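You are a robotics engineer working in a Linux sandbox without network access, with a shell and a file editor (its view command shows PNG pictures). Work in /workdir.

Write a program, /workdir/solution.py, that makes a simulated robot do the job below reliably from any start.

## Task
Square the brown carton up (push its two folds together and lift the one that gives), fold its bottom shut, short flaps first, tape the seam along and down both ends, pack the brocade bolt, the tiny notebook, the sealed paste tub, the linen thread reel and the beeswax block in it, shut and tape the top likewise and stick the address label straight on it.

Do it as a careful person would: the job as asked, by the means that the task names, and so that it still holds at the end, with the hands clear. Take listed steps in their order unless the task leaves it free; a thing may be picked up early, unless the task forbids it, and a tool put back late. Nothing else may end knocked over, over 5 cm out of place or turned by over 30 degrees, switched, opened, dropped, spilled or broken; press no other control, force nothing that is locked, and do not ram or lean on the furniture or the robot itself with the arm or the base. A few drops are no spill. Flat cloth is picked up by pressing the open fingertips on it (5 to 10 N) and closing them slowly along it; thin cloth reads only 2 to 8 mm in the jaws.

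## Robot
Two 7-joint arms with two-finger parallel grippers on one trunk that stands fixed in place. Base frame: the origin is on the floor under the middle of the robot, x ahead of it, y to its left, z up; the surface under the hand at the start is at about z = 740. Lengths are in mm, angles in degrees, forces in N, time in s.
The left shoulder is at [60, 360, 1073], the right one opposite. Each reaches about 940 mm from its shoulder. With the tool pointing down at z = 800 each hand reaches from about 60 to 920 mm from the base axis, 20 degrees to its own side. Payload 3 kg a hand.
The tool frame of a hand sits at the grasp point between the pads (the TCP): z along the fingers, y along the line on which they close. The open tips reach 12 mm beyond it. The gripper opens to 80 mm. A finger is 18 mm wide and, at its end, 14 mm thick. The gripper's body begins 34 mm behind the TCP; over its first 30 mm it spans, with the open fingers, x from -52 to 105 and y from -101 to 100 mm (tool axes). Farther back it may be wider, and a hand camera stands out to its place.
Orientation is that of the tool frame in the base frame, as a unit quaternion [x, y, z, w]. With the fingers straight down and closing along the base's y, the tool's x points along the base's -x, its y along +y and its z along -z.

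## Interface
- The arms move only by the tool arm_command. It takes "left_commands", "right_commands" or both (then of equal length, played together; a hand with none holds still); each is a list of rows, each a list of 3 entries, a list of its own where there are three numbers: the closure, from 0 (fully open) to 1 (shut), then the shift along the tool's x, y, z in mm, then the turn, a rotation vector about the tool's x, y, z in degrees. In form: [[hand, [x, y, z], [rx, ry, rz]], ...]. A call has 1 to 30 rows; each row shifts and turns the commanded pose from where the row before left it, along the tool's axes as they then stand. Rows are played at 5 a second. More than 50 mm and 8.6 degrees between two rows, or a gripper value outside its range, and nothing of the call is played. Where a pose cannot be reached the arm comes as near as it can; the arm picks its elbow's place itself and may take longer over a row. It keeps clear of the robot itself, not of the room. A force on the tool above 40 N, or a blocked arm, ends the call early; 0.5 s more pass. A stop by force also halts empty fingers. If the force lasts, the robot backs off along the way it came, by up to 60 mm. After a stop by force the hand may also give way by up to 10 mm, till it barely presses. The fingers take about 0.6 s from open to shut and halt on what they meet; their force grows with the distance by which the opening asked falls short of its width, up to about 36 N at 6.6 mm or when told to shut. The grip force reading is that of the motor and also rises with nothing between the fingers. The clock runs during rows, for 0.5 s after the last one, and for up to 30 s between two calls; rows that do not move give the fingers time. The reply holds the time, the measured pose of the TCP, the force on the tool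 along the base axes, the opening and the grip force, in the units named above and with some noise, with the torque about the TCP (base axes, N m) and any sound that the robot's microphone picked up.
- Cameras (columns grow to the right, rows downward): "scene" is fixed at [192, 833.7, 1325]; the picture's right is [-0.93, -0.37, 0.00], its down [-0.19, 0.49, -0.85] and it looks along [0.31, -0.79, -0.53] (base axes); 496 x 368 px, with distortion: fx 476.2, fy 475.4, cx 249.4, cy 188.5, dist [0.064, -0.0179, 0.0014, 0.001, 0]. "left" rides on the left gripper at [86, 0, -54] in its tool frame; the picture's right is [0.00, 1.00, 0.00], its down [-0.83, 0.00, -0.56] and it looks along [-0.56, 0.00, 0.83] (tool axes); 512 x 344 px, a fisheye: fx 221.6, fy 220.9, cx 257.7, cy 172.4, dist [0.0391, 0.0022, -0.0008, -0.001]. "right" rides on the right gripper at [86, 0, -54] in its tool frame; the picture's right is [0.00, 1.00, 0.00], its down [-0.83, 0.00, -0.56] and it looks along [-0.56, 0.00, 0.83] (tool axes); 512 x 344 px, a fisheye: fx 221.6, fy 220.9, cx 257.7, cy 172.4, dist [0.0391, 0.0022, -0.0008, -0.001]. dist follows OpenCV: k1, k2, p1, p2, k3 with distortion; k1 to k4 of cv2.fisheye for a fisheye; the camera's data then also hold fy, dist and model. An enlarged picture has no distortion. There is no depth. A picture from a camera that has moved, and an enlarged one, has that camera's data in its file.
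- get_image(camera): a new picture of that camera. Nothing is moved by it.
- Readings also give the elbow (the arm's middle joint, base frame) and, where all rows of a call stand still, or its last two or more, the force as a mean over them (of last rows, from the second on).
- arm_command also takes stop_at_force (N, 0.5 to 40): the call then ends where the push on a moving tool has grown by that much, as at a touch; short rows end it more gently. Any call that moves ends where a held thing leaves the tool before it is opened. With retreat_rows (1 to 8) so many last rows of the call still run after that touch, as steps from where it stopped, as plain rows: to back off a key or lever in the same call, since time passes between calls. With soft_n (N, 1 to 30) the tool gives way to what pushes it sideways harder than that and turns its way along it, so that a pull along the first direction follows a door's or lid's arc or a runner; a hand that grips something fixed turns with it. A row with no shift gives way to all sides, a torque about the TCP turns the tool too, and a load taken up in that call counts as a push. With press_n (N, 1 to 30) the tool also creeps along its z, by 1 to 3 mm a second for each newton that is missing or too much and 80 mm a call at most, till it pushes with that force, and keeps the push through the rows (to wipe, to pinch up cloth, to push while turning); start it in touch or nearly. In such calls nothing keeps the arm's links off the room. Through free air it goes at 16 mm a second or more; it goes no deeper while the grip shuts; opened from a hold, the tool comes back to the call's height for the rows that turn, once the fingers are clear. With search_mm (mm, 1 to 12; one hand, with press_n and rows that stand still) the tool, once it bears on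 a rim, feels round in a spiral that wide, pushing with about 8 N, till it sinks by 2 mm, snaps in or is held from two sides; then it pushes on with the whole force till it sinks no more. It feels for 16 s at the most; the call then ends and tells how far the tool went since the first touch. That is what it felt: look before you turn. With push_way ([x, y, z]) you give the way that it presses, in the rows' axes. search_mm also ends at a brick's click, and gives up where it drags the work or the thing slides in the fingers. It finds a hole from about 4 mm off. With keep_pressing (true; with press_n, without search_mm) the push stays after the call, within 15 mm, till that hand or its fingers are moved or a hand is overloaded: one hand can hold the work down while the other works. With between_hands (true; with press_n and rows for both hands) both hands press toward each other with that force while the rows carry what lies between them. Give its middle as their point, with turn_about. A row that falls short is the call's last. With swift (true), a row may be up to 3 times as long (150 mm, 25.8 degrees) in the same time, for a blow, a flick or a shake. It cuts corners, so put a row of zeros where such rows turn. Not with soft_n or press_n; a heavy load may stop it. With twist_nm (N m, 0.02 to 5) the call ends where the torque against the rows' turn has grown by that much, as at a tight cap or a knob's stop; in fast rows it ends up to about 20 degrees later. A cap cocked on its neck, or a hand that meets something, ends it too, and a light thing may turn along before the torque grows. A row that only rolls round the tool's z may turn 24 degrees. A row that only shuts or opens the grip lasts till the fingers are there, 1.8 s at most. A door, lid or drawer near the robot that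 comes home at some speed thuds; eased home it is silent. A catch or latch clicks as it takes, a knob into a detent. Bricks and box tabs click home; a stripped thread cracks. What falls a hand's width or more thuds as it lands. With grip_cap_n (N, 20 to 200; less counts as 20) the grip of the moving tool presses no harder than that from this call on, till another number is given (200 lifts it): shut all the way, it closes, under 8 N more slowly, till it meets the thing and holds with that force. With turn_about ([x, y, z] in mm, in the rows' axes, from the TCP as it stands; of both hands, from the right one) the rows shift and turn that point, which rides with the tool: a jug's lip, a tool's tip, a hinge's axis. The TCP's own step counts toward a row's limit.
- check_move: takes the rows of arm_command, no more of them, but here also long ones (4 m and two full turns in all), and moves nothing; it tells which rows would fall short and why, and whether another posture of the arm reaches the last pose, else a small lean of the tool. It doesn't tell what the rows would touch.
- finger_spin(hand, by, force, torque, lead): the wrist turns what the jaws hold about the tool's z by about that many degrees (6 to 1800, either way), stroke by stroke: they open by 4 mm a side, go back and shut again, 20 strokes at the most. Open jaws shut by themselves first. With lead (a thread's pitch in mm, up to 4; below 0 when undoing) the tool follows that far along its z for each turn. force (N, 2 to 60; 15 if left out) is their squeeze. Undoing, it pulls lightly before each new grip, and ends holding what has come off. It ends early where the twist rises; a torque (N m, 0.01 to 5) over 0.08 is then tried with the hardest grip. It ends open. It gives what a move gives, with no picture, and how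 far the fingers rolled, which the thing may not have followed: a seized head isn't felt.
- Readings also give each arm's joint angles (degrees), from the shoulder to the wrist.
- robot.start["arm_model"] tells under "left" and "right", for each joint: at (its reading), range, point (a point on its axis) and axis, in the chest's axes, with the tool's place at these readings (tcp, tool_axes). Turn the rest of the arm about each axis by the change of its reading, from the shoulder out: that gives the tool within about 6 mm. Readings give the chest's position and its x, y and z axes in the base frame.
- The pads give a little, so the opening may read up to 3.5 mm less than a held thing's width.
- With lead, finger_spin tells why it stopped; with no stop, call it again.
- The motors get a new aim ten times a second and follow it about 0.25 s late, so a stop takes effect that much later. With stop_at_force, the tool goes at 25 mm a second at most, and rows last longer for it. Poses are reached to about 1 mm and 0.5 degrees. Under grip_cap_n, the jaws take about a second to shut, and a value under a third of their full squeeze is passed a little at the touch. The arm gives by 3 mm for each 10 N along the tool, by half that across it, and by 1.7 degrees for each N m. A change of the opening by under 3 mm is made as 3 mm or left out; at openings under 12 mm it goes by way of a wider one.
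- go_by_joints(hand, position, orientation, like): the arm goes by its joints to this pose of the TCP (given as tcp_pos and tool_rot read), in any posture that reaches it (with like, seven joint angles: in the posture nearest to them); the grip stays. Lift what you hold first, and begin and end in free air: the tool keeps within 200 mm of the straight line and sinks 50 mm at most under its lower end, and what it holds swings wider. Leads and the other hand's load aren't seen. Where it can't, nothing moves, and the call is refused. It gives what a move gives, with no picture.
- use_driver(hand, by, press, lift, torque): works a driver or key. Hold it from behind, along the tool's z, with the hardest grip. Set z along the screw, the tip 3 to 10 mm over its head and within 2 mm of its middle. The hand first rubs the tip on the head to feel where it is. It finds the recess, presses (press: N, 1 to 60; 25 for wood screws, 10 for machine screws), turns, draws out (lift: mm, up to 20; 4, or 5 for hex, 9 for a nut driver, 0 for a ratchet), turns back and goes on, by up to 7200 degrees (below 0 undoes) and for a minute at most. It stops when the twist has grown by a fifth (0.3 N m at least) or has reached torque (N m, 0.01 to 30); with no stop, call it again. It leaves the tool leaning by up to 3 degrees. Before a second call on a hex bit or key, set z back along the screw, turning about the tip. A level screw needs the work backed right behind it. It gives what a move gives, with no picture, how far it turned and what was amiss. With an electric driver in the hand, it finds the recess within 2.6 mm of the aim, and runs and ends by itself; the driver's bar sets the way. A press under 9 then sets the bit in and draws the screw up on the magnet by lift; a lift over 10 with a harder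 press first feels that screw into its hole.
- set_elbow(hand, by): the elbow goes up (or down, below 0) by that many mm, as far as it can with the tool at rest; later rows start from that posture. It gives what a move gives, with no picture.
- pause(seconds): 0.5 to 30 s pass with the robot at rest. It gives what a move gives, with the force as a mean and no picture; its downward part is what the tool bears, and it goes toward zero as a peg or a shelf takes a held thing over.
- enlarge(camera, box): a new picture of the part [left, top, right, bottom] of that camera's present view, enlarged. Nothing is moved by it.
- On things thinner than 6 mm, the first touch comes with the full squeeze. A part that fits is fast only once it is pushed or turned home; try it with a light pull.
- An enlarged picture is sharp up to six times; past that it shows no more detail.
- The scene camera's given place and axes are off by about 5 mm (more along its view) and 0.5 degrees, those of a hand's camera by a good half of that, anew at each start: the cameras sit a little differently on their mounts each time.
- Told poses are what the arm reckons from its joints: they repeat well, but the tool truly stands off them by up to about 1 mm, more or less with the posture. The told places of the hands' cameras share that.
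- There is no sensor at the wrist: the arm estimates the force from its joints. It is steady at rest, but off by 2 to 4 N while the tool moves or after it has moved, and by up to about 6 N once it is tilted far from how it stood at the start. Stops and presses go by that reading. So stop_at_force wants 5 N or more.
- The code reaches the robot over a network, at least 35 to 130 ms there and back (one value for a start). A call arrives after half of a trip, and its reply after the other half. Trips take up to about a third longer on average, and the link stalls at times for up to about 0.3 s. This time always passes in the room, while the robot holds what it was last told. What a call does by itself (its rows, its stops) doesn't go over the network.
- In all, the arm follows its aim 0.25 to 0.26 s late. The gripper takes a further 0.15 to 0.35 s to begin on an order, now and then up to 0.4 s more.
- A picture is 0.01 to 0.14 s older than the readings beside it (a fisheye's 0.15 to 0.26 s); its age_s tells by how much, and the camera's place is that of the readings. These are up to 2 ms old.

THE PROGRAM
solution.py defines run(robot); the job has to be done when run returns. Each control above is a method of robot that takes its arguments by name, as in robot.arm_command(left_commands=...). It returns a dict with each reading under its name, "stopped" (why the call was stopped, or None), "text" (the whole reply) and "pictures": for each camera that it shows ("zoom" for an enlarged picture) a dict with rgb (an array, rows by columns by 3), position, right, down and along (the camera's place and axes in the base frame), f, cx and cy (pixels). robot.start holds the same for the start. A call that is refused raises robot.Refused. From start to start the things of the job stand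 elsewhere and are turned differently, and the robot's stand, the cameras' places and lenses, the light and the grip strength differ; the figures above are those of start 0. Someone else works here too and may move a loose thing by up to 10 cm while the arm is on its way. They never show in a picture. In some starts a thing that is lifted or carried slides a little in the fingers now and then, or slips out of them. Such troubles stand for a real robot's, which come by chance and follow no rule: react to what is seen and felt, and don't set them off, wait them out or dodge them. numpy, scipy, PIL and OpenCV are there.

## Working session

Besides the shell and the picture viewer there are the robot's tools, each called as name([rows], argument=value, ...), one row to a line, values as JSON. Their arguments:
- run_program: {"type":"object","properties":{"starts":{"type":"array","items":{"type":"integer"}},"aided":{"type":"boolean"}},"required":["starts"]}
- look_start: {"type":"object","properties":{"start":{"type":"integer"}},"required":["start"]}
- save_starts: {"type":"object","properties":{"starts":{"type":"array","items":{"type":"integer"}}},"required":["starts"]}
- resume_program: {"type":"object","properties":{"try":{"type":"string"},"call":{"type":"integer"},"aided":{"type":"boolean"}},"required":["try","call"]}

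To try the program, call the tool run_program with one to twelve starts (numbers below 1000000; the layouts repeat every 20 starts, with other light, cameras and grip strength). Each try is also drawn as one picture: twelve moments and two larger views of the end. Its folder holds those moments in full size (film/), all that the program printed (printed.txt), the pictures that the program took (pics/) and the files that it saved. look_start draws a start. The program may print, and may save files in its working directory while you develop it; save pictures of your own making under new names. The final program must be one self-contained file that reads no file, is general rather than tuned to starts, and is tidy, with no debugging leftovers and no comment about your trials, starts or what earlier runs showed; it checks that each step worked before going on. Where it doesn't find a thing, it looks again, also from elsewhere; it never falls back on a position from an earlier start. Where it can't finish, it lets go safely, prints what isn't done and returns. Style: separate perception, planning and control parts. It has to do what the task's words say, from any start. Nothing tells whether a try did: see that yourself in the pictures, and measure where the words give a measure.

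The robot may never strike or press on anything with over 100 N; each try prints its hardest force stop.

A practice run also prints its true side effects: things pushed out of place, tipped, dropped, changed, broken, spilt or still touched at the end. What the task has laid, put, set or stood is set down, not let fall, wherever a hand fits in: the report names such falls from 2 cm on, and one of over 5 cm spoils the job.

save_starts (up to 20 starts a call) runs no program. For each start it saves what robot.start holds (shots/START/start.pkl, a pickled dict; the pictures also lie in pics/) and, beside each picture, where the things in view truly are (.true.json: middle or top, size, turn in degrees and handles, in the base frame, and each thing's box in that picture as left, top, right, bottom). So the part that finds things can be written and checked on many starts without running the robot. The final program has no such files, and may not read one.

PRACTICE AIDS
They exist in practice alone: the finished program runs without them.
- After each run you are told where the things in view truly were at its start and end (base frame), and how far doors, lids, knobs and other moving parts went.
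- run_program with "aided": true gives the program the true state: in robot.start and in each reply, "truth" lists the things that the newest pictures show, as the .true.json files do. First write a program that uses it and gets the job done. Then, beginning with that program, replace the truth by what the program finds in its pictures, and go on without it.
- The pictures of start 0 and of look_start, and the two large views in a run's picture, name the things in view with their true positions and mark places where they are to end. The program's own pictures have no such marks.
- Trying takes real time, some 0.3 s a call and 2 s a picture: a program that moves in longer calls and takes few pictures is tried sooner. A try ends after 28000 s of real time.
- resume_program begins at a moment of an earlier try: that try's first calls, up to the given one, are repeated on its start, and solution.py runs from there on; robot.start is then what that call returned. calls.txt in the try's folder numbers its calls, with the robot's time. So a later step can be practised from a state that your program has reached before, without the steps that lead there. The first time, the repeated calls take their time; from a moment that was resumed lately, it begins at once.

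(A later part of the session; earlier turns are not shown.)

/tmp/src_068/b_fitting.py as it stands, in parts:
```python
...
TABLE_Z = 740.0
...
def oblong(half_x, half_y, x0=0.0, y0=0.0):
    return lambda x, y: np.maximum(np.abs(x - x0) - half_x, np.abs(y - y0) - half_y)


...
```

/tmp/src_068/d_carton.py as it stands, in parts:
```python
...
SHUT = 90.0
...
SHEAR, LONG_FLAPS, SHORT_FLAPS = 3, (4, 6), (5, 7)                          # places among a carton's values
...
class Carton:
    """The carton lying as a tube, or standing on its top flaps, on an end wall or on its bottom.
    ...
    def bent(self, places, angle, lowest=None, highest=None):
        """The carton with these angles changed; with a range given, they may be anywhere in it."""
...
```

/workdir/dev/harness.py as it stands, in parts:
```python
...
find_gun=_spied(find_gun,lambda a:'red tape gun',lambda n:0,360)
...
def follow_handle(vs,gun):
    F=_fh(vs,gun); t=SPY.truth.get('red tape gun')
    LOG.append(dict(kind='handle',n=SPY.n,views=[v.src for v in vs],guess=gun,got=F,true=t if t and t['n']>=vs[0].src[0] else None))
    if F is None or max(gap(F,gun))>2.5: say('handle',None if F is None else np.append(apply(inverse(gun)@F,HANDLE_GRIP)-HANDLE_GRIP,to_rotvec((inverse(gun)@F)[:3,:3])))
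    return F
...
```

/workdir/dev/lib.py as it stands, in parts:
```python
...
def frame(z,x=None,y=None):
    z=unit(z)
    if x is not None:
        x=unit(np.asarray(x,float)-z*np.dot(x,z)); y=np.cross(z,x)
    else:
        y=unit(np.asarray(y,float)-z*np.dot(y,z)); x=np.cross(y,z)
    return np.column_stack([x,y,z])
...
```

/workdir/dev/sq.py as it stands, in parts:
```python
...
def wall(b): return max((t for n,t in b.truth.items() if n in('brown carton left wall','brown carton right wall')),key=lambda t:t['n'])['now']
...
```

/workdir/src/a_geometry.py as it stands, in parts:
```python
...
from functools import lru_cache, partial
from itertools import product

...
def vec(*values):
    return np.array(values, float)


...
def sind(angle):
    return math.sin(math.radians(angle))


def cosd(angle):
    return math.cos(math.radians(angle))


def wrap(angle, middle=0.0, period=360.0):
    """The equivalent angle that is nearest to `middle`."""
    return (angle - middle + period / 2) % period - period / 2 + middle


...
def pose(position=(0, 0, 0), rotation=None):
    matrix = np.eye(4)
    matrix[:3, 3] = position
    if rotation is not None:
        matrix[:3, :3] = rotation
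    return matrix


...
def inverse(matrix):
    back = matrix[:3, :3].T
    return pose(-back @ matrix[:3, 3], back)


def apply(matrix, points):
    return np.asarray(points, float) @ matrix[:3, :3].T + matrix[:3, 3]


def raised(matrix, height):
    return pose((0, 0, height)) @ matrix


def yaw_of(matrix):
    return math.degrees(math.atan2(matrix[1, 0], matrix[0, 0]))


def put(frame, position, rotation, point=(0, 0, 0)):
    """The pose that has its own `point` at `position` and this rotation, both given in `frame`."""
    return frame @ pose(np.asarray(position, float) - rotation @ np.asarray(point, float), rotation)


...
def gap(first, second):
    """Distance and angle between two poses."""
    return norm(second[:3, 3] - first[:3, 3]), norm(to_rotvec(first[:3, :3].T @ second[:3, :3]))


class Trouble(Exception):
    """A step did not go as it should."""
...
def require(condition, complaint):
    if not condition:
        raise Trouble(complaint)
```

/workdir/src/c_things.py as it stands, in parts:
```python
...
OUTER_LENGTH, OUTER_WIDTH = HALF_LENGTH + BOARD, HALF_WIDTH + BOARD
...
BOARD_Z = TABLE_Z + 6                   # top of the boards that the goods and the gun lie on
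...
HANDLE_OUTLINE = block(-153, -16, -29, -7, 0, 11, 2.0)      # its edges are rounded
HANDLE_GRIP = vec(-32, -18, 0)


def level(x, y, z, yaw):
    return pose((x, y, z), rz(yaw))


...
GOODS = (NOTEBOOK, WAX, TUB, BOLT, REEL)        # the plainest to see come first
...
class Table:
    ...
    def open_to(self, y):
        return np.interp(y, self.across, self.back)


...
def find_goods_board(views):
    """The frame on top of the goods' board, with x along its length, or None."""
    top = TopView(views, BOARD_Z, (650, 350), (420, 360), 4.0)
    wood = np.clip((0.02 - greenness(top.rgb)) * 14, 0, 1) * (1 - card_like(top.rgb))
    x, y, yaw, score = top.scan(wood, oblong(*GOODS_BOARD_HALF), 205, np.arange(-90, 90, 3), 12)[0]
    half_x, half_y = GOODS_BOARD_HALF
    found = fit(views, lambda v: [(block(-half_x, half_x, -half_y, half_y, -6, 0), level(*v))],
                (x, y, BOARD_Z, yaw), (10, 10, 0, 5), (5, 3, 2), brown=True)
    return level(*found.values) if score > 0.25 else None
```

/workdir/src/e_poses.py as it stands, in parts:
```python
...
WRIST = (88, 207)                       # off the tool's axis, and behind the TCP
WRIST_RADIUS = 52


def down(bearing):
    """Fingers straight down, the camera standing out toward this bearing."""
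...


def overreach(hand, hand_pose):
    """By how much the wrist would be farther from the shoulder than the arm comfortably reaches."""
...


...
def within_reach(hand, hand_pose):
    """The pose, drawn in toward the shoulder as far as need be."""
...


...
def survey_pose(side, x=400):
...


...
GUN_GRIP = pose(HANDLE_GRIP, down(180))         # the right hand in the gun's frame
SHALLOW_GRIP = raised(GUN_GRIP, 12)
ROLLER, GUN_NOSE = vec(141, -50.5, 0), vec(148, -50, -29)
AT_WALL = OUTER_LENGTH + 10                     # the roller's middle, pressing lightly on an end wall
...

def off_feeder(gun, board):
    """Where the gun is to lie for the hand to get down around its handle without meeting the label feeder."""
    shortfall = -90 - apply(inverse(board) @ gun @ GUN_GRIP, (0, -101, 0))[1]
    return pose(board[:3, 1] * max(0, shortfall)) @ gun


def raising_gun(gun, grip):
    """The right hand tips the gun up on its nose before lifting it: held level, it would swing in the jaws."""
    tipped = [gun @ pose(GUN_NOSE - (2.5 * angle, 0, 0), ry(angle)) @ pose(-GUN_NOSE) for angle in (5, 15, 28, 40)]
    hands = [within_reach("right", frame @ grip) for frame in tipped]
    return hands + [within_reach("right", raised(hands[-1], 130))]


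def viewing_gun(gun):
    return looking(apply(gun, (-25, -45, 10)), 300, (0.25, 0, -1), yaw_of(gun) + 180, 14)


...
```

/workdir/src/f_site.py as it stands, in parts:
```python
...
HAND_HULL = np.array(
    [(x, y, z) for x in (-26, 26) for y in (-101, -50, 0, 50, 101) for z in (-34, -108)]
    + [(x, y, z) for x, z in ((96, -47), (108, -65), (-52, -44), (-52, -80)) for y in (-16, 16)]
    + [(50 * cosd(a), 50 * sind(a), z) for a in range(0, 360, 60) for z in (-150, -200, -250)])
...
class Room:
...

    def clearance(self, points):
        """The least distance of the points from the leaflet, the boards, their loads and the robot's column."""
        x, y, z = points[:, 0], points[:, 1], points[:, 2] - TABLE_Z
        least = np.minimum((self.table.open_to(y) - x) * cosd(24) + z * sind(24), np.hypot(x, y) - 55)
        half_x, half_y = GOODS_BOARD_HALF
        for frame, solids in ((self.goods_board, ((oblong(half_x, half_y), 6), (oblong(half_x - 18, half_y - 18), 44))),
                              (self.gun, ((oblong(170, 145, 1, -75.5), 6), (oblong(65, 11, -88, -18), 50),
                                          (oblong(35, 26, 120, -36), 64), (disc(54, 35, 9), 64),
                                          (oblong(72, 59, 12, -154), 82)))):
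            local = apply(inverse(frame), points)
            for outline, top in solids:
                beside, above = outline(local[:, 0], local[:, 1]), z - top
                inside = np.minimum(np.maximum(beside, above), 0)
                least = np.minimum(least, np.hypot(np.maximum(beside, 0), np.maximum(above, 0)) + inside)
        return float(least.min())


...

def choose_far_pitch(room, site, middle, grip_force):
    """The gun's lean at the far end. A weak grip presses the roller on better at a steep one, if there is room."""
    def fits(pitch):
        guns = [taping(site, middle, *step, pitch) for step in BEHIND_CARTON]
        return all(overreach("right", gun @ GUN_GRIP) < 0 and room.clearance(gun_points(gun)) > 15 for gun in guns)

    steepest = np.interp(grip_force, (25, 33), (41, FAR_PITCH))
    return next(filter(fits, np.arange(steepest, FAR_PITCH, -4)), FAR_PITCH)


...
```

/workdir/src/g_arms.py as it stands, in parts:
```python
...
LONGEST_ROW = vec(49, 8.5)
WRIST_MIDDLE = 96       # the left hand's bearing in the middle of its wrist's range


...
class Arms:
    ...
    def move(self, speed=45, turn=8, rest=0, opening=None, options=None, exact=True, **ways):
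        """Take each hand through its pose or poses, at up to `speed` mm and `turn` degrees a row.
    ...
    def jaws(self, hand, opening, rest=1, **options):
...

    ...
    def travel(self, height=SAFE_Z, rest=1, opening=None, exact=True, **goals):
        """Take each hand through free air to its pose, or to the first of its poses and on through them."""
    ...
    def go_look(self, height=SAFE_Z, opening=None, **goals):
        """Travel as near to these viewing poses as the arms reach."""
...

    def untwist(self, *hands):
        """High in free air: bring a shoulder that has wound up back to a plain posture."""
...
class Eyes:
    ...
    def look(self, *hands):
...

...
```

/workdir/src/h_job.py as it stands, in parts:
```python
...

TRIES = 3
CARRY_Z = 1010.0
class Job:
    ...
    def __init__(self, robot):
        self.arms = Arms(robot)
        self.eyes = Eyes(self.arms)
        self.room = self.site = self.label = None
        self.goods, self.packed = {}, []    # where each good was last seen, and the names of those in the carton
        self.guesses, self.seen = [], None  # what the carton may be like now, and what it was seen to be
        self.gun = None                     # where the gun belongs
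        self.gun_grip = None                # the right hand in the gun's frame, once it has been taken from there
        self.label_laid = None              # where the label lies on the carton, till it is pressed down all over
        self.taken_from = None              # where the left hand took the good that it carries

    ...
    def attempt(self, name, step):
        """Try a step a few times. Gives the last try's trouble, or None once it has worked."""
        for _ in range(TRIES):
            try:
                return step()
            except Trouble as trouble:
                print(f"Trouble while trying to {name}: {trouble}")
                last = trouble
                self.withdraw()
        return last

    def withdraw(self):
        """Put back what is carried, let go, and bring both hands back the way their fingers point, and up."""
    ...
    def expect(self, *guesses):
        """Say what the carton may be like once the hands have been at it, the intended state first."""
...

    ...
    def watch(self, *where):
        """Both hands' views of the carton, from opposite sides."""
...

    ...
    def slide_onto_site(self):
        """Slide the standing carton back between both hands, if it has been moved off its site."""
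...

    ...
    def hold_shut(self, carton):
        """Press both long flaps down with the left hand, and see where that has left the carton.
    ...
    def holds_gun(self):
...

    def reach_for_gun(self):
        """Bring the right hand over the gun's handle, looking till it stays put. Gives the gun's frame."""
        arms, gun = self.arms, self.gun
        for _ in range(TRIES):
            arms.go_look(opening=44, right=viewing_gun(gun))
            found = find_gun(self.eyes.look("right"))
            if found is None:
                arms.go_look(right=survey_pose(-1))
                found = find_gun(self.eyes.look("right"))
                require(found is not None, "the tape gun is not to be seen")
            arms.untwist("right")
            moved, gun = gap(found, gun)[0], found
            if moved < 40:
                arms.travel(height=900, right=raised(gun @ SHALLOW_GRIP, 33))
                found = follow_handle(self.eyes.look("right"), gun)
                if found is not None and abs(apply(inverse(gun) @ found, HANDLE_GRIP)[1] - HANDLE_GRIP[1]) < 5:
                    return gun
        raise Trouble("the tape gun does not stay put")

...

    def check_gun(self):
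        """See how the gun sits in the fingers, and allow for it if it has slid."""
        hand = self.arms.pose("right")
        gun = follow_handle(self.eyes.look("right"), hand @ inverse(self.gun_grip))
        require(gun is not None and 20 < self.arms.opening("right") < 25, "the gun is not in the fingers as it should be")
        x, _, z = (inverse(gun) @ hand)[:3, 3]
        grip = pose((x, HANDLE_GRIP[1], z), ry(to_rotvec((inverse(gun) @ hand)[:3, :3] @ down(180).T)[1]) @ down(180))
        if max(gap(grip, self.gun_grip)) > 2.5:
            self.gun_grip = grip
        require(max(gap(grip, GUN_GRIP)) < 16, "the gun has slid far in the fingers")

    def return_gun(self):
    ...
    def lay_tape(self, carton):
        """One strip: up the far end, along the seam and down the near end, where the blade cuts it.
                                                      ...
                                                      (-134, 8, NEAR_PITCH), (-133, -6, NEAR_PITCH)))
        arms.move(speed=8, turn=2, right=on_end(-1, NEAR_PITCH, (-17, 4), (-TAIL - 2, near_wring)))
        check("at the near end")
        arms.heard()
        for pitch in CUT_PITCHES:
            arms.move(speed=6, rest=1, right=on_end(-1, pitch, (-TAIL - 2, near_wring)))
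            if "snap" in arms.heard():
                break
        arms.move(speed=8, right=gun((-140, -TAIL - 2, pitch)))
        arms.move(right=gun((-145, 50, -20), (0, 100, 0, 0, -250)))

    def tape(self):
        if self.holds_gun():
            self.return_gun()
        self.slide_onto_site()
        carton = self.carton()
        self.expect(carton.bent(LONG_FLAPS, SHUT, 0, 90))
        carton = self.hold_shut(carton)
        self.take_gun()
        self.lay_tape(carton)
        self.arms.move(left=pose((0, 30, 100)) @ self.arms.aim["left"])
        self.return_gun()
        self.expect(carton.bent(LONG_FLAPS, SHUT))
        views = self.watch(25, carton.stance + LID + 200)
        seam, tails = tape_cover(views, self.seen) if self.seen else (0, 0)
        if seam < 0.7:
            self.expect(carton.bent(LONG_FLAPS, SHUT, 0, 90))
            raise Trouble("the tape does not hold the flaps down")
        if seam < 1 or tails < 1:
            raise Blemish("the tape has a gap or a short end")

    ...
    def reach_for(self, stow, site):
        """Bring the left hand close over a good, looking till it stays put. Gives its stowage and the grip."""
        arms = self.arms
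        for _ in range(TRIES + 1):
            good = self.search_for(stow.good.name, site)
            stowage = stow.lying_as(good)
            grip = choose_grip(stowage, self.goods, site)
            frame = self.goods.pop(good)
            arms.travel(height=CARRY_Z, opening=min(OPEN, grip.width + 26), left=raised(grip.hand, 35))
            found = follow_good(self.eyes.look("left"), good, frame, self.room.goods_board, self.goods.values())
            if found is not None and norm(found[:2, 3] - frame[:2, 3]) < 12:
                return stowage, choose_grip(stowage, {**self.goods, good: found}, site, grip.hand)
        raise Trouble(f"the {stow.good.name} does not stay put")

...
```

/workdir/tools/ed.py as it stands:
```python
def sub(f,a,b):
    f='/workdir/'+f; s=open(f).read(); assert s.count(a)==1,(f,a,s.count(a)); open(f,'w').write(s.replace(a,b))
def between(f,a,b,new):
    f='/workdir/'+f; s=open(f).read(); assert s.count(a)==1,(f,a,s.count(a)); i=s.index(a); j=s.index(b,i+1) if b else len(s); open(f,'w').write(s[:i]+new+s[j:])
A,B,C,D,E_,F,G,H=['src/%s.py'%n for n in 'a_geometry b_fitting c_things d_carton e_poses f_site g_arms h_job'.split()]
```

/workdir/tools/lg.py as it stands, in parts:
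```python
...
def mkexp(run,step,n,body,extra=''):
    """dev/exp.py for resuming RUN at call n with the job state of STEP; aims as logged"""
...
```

View /tmp/m.png

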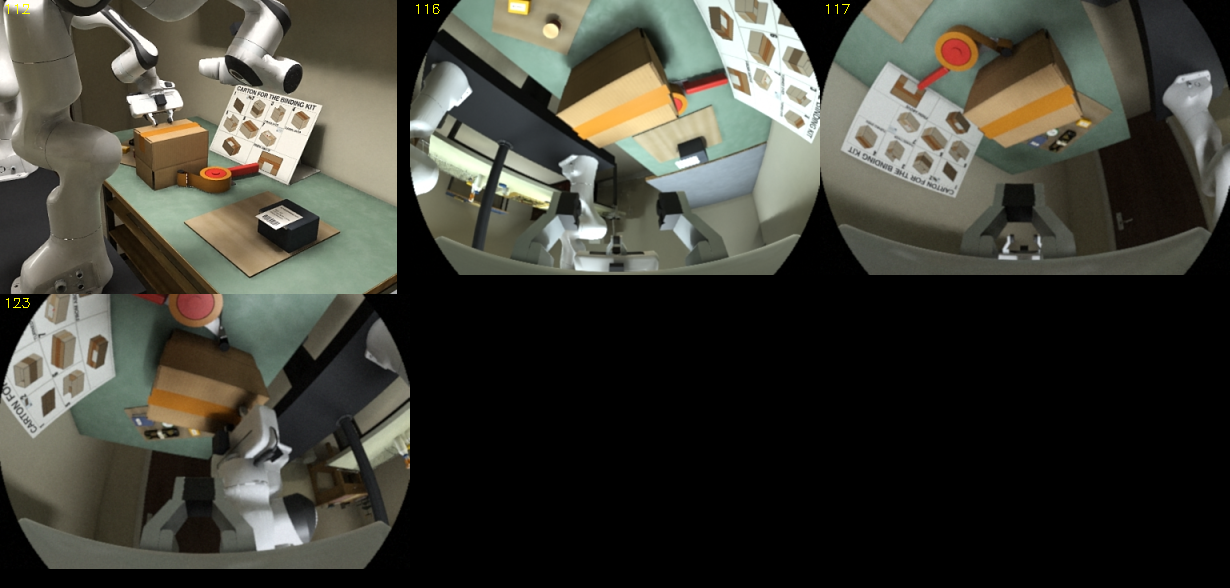

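```bash
cd /workdir; cat > /tmp/e.py <<'E'
exec(open('tools/ed.py').read())
between(E_,'def off_feeder','def raising_gun','''def off_feeder(gun, board):
    """Where the gun is to lie for the hand to get down around its handle without meeting the label feeder."""
    x, y, _ = apply(inverse(board) @ gun @ GUN_GRIP, list(product((-33, 33), np.linspace(-101, 101, 9), [0]))).T
    return pose(board[:3, 1] * next(shift for shift in count() if FEEDER(x, y + shift).min() >= 5)) @ gun


''')
sub(E_,'''def viewing_gun''','''def swinging_gun(start, end, grip):
    """The right hand carries the tipped gun high from over one place to over another, the way its wrist can turn."""
    first, last = (vec(*gun[:3, 3], wrap(yaw_of(gun @ grip), -WRIST_MIDDLE) - yaw_of(grip)) for gun in (start, end))
    return [within_reach("right", raised(raising_gun(level(*values), grip)[-1], 130))
            for values in np.linspace(first, last, 9)]


def viewing_gun''')
sub(E_,'''SHALLOW_GRIP = raised(GUN_GRIP, 12)
''','''GUN_GRIPS = (GUN_GRIP, pose(HANDLE_GRIP, down(0)))  # the second will do to carry it, but not to tape
''')
sub(E_,'WRIST_RADIUS = 52\n',"WRIST_RADIUS = 52\nWRIST_MIDDLE = 96                       # the left hand's bearing in the middle of its wrist's range\n")
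sub(G,"WRIST_MIDDLE = 96       # the left hand's bearing in the middle of its wrist's range\n",'')
sub(A,'import product','import count, product')
sub(C,'HANDLE_GRIP = vec(-32, -18, 0)\n','''HANDLE_GRIP = vec(-32, -18, 0)
GUN_BOARD, FEEDER = oblong(170, 145, 1, -75.5), oblong(72, 59, 12, -154)    # around the gun in its place
''')
sub(F,'oblong(170, 145, 1, -75.5)','GUN_BOARD'); sub(F,'oblong(72, 59, 12, -154)','FEEDER')
sub(F,'''def choose_far_pitch''','''def choose_gun_grip(room, gun, site):
    """How to take the gun where it has fallen beside the carton; None if the hand cannot get at it."""
    def fits(grip):
        points = apply(gun @ grip, HAND_HULL)
        x, y, _ = apply(inverse(site), points).T
        return (oblong(OUTER_LENGTH, OUTER_WIDTH)(x, y).min() > 4 and overreach("right", raised(gun @ grip, 45)) < 10
                and room.off_back(points).min() > 4 and abs(strain(grip)) < 160)

    def strain(grip):
        return wrap(yaw_of(gun @ grip) + WRIST_MIDDLE)

    return min(filter(fits, GUN_GRIPS), key=lambda grip: abs(strain(grip)), default=None)


def choose_far_pitch''')
between(F,'    def clearance(self, points):','        half_x, half_y = GOODS','''    def off_back(self, points):
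        """The points' distances from the leaflet or the wall."""
        x, y, z = points.T
        return (self.table.open_to(y) - x) * cosd(24) + (z - TABLE_Z) * sind(24)

    def clearance(self, points):
        """The least distance of the points from the leaflet, the boards, their loads and the robot's column."""
        x, y, z = points[:, 0], points[:, 1], points[:, 2] - TABLE_Z
        least = np.minimum(self.off_back(points), np.hypot(x, y) - 55)
''')
between(H,'    def reach_for_gun(self):','    def check_gun','''    def look_for_gun(self, near):
        """The gun's frame, looked for around this one first."""
        for view in (viewing_gun(near), survey_pose(-1), survey_pose(-1, 560)):
            self.arms.go_look(opening=44, right=view)
            gun = find_gun(self.eyes.look("right"))
            self.arms.untwist("right")
            if gun is not None:
                on_board = GUN_BOARD(*apply(inverse(self.room.gun) @ gun, (35, 9, 0))[:2]) < 0
                return gun if on_board else raised(gun, TABLE_Z - BOARD_Z)
        raise Trouble("the tape gun is not to be seen")

    def reach_for_gun(self):
        """Bring the right hand over the gun's handle, looking till it stays put. Gives the gun's frame."""
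        gun = self.gun
        for _ in range(TRIES):
            before, gun = gun, self.look_for_gun(gun)
            if gap(before, gun)[0] < 40:
                self.arms.travel(height=900, right=raised(gun @ GUN_GRIP, 45))
                found = follow_handle(self.eyes.look("right"), gun)
                if found is not None and abs(apply(inverse(gun) @ found, HANDLE_GRIP)[1] - HANDLE_GRIP[1]) < 5:
                    return gun
        raise Trouble("the tape gun does not stay put")

    def grip_gun(self, hand):
        require(self.arms.move(right=hand, options={"stop_at_force": 12}), "the fingers met something beside the gun")
        require(20 < self.arms.jaws("right", 0) < 24, "the fingers missed the gun's handle")

    def shift_gun(self, start, end):
        """Move the gun a little way over its board, by the top of its handle."""
        if gap(start, end)[0] > 3:
            grip = raised(min(GUN_GRIPS, key=lambda option: gap(start @ option, self.arms.aim["right"])[1]), 12)
            self.grip_gun(start @ grip)
            self.arms.move(speed=12, rest=1, right=[raised(gun @ grip, height)
                                                    for gun, height in ((start, 3), (end, 3), (end, 0))])
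            self.arms.jaws("right", 44, 2)

    def lift_gun(self, gun, grip):
        """Gives the frame that it was lifted from."""
        clear = off_feeder(gun, self.room.gun)
        self.shift_gun(gun, clear)
        self.grip_gun(clear @ grip)
        self.gun_grip = grip
        self.arms.move(speed=30, turn=6, right=raising_gun(clear, grip))
        return clear

    def fetch_gun(self):
        """Pick the gun up from where it has fallen, and put it back in its place."""
        site, gun = self.carton().site, self.look_for_gun(self.look_for_gun(self.gun))
        if np.all(gap(gun, self.gun) < vec(20, 10)):
            self.gun_grip = None
            return
        grip = choose_gun_grip(self.room, gun, site)
        require(grip is not None, "the tape gun has fallen where the hand cannot get at it")
        self.arms.travel(right=raised(gun @ grip, 45))
        lifted = self.lift_gun(gun, grip)
        self.arms.move(turn=6, exact=False, right=swinging_gun(lifted, self.gun, grip))
        self.return_gun()

''')
between(H,'    def tape(self):','        views = self.watch(25','''    def tape(self):
        if self.holds_gun():
            self.return_gun()
        elif self.gun_grip is not None:
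            self.fetch_gun()
        if not self.strip_laid:
            self.slide_onto_site()
            carton = self.carton()
            self.expect(carton.bent(LONG_FLAPS, SHUT, 0, 90))
            carton = self.hold_shut(carton)
            self.gun = self.reach_for_gun()
            self.lift_gun(self.gun, GUN_GRIP)
            self.lay_tape(carton)
            self.arms.move(left=pose((0, 30, 100)) @ self.arms.aim["left"])
            self.return_gun()
        self.strip_laid = False
        carton = Carton(self.guesses[0].stance, self.guesses[0].values)
        self.expect(carton.bent(LONG_FLAPS, SHUT))
''')
sub(H,'''                break
        arms.move(speed=8, right=gun((-140''','''                break
        self.strip_laid = True
        arms.move(speed=8, right=gun((-140''')
sub(H,'''        self.label_laid = None              #''','''        self.strip_laid = False             # whether a strip of tape has been laid that is still to be looked at
        self.label_laid = None              #''')
sub(H,'TRIES = 3','TRIES = 4'); sub(H,'range(TRIES + 1)','range(TRIES)')
E
python3 /tmp/e.py; grep -n "SHALLOW\|take_gun\|count" src/*.py | grep -v "found.count" | cut -c1-150; python3 tools/dry20.py 4 9; cat > /tmp/a.py <<'E'
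exec(open('tools/lg.py').read())
mkexp('065_start204',5,111,'''
job.gun_grip=GUN_GRIP; job.strip_laid=True; job.expect(job.seen.bent(LONG_FLAPS,SHUT,0,90))
job.withdraw(); print(job.attempt('tape',job.tape))
''')
E
python3 /tmp/a.py
```

```text
src/a_geometry.py:14:from itertools import count, product
src/b_fitting.py:82:    """How strongly two colours differ, whatever the light; hue counts more than brightness."""
src/b_fitting.py:89:    """A convex solid: a counter-clockwise outline, drawn out along z."""
src/b_fitting.py:95:        count = len(outline)
src/b_fitting.py:96:        self.normals = np.vstack([np.column_stack([outward, np.zeros(count)]), [[0, 0, -1], [0, 0, 1]]])
src/b_fitting.py:99:        for i in range(count):
src/b_fitting.py:100:            here, there = outline[i], outline[(i + 1) % count]
src/b_fitting.py:101:            for start, end, pair in ((vec(*here, bottom), vec(*there, bottom), (i, count)),
src/b_fitting.py:102:                                     (vec(*here, top), vec(*there, top), (i, count + 1)),
src/b_fitting.py:103:                                     (vec(*here, bottom), vec(*here, top), (i, (i - 1) % count))):
src/b_fitting.py:225:    count: int          # number of outline points in view
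src/b_fitting.py:236:    support, count = 0.0, 0
src/b_fitting.py:266:        support, count = float(borne_out[outer].mean()), int(outer.sum())
src/b_fitting.py:267:    return Fit(values, support, count)
src/b_fitting.py:300:    def scan(self, feature, outline, radius, yaws, band=9.0, count=1):
src/b_fitting.py:329:        for _ in range(count):
src/d_carton.py:73:def likely_places(views, model, values, hiding, count=3):
src/d_carton.py:92:    return [trial for _, trial in sorted(ranked, key=lambda item: -item[0])[:count]]
src/d_carton.py:117:    return max(results, key=lambda result: result[1].support * min(result[1].count, 100))
src/e_poses.py:166:# Folding. Heights count from the walls' upper edge, or from the shut flaps' face.
src/e_poses.py:238:    return pose(board[:3, 1] * next(shift for shift in count() if FEEDER(x, y + shift).min() >= 5)) @ gun
src/g_arms.py:37:        count = max(1, math.ceil(clock[-1] - 1e-3))
src/g_arms.py:38:        for share in np.interp(np.linspace(0, clock[-1], count + 1)[1:], clock, marks) / length:
src/g_arms.py:122:        count = max(map(len, ways.values()))
src/g_arms.py:123:        ways = {hand: [self.aim[hand]] + way + way[-1:] * (count - len(way)) for hand, way in ways.items()}
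4: [7 hull -1 l 548 99 817] 
9: [5 reach 20 r 680 -289 1045] [7 hull -3 l 664 146 817] [15 reach 19 r 682 -289 1030] 
CompletedProcess(args=['/workdir/build.py', 'nocheat', 'resume=065_start204:5', 'x=/workdir/dev/exp.py'], returncode=0, stdout='resume 065_start204 call 76\n', stderr='') -> use call 111
```

```bash
cd /workdir; ls; wc -l src/*.py solution.py
```

```text
__pycache__
build.py
dev
mk.sh
pics
runs
shots
solution.py
src
start0
tools
   141 src/a_geometry.py
   352 src/b_fitting.py
   296 src/c_things.py
   137 src/d_carton.py
   351 src/e_poses.py
   199 src/f_site.py
   198 src/g_arms.py
   660 src/h_job.py
  2498 solution.py
  4832 total
```

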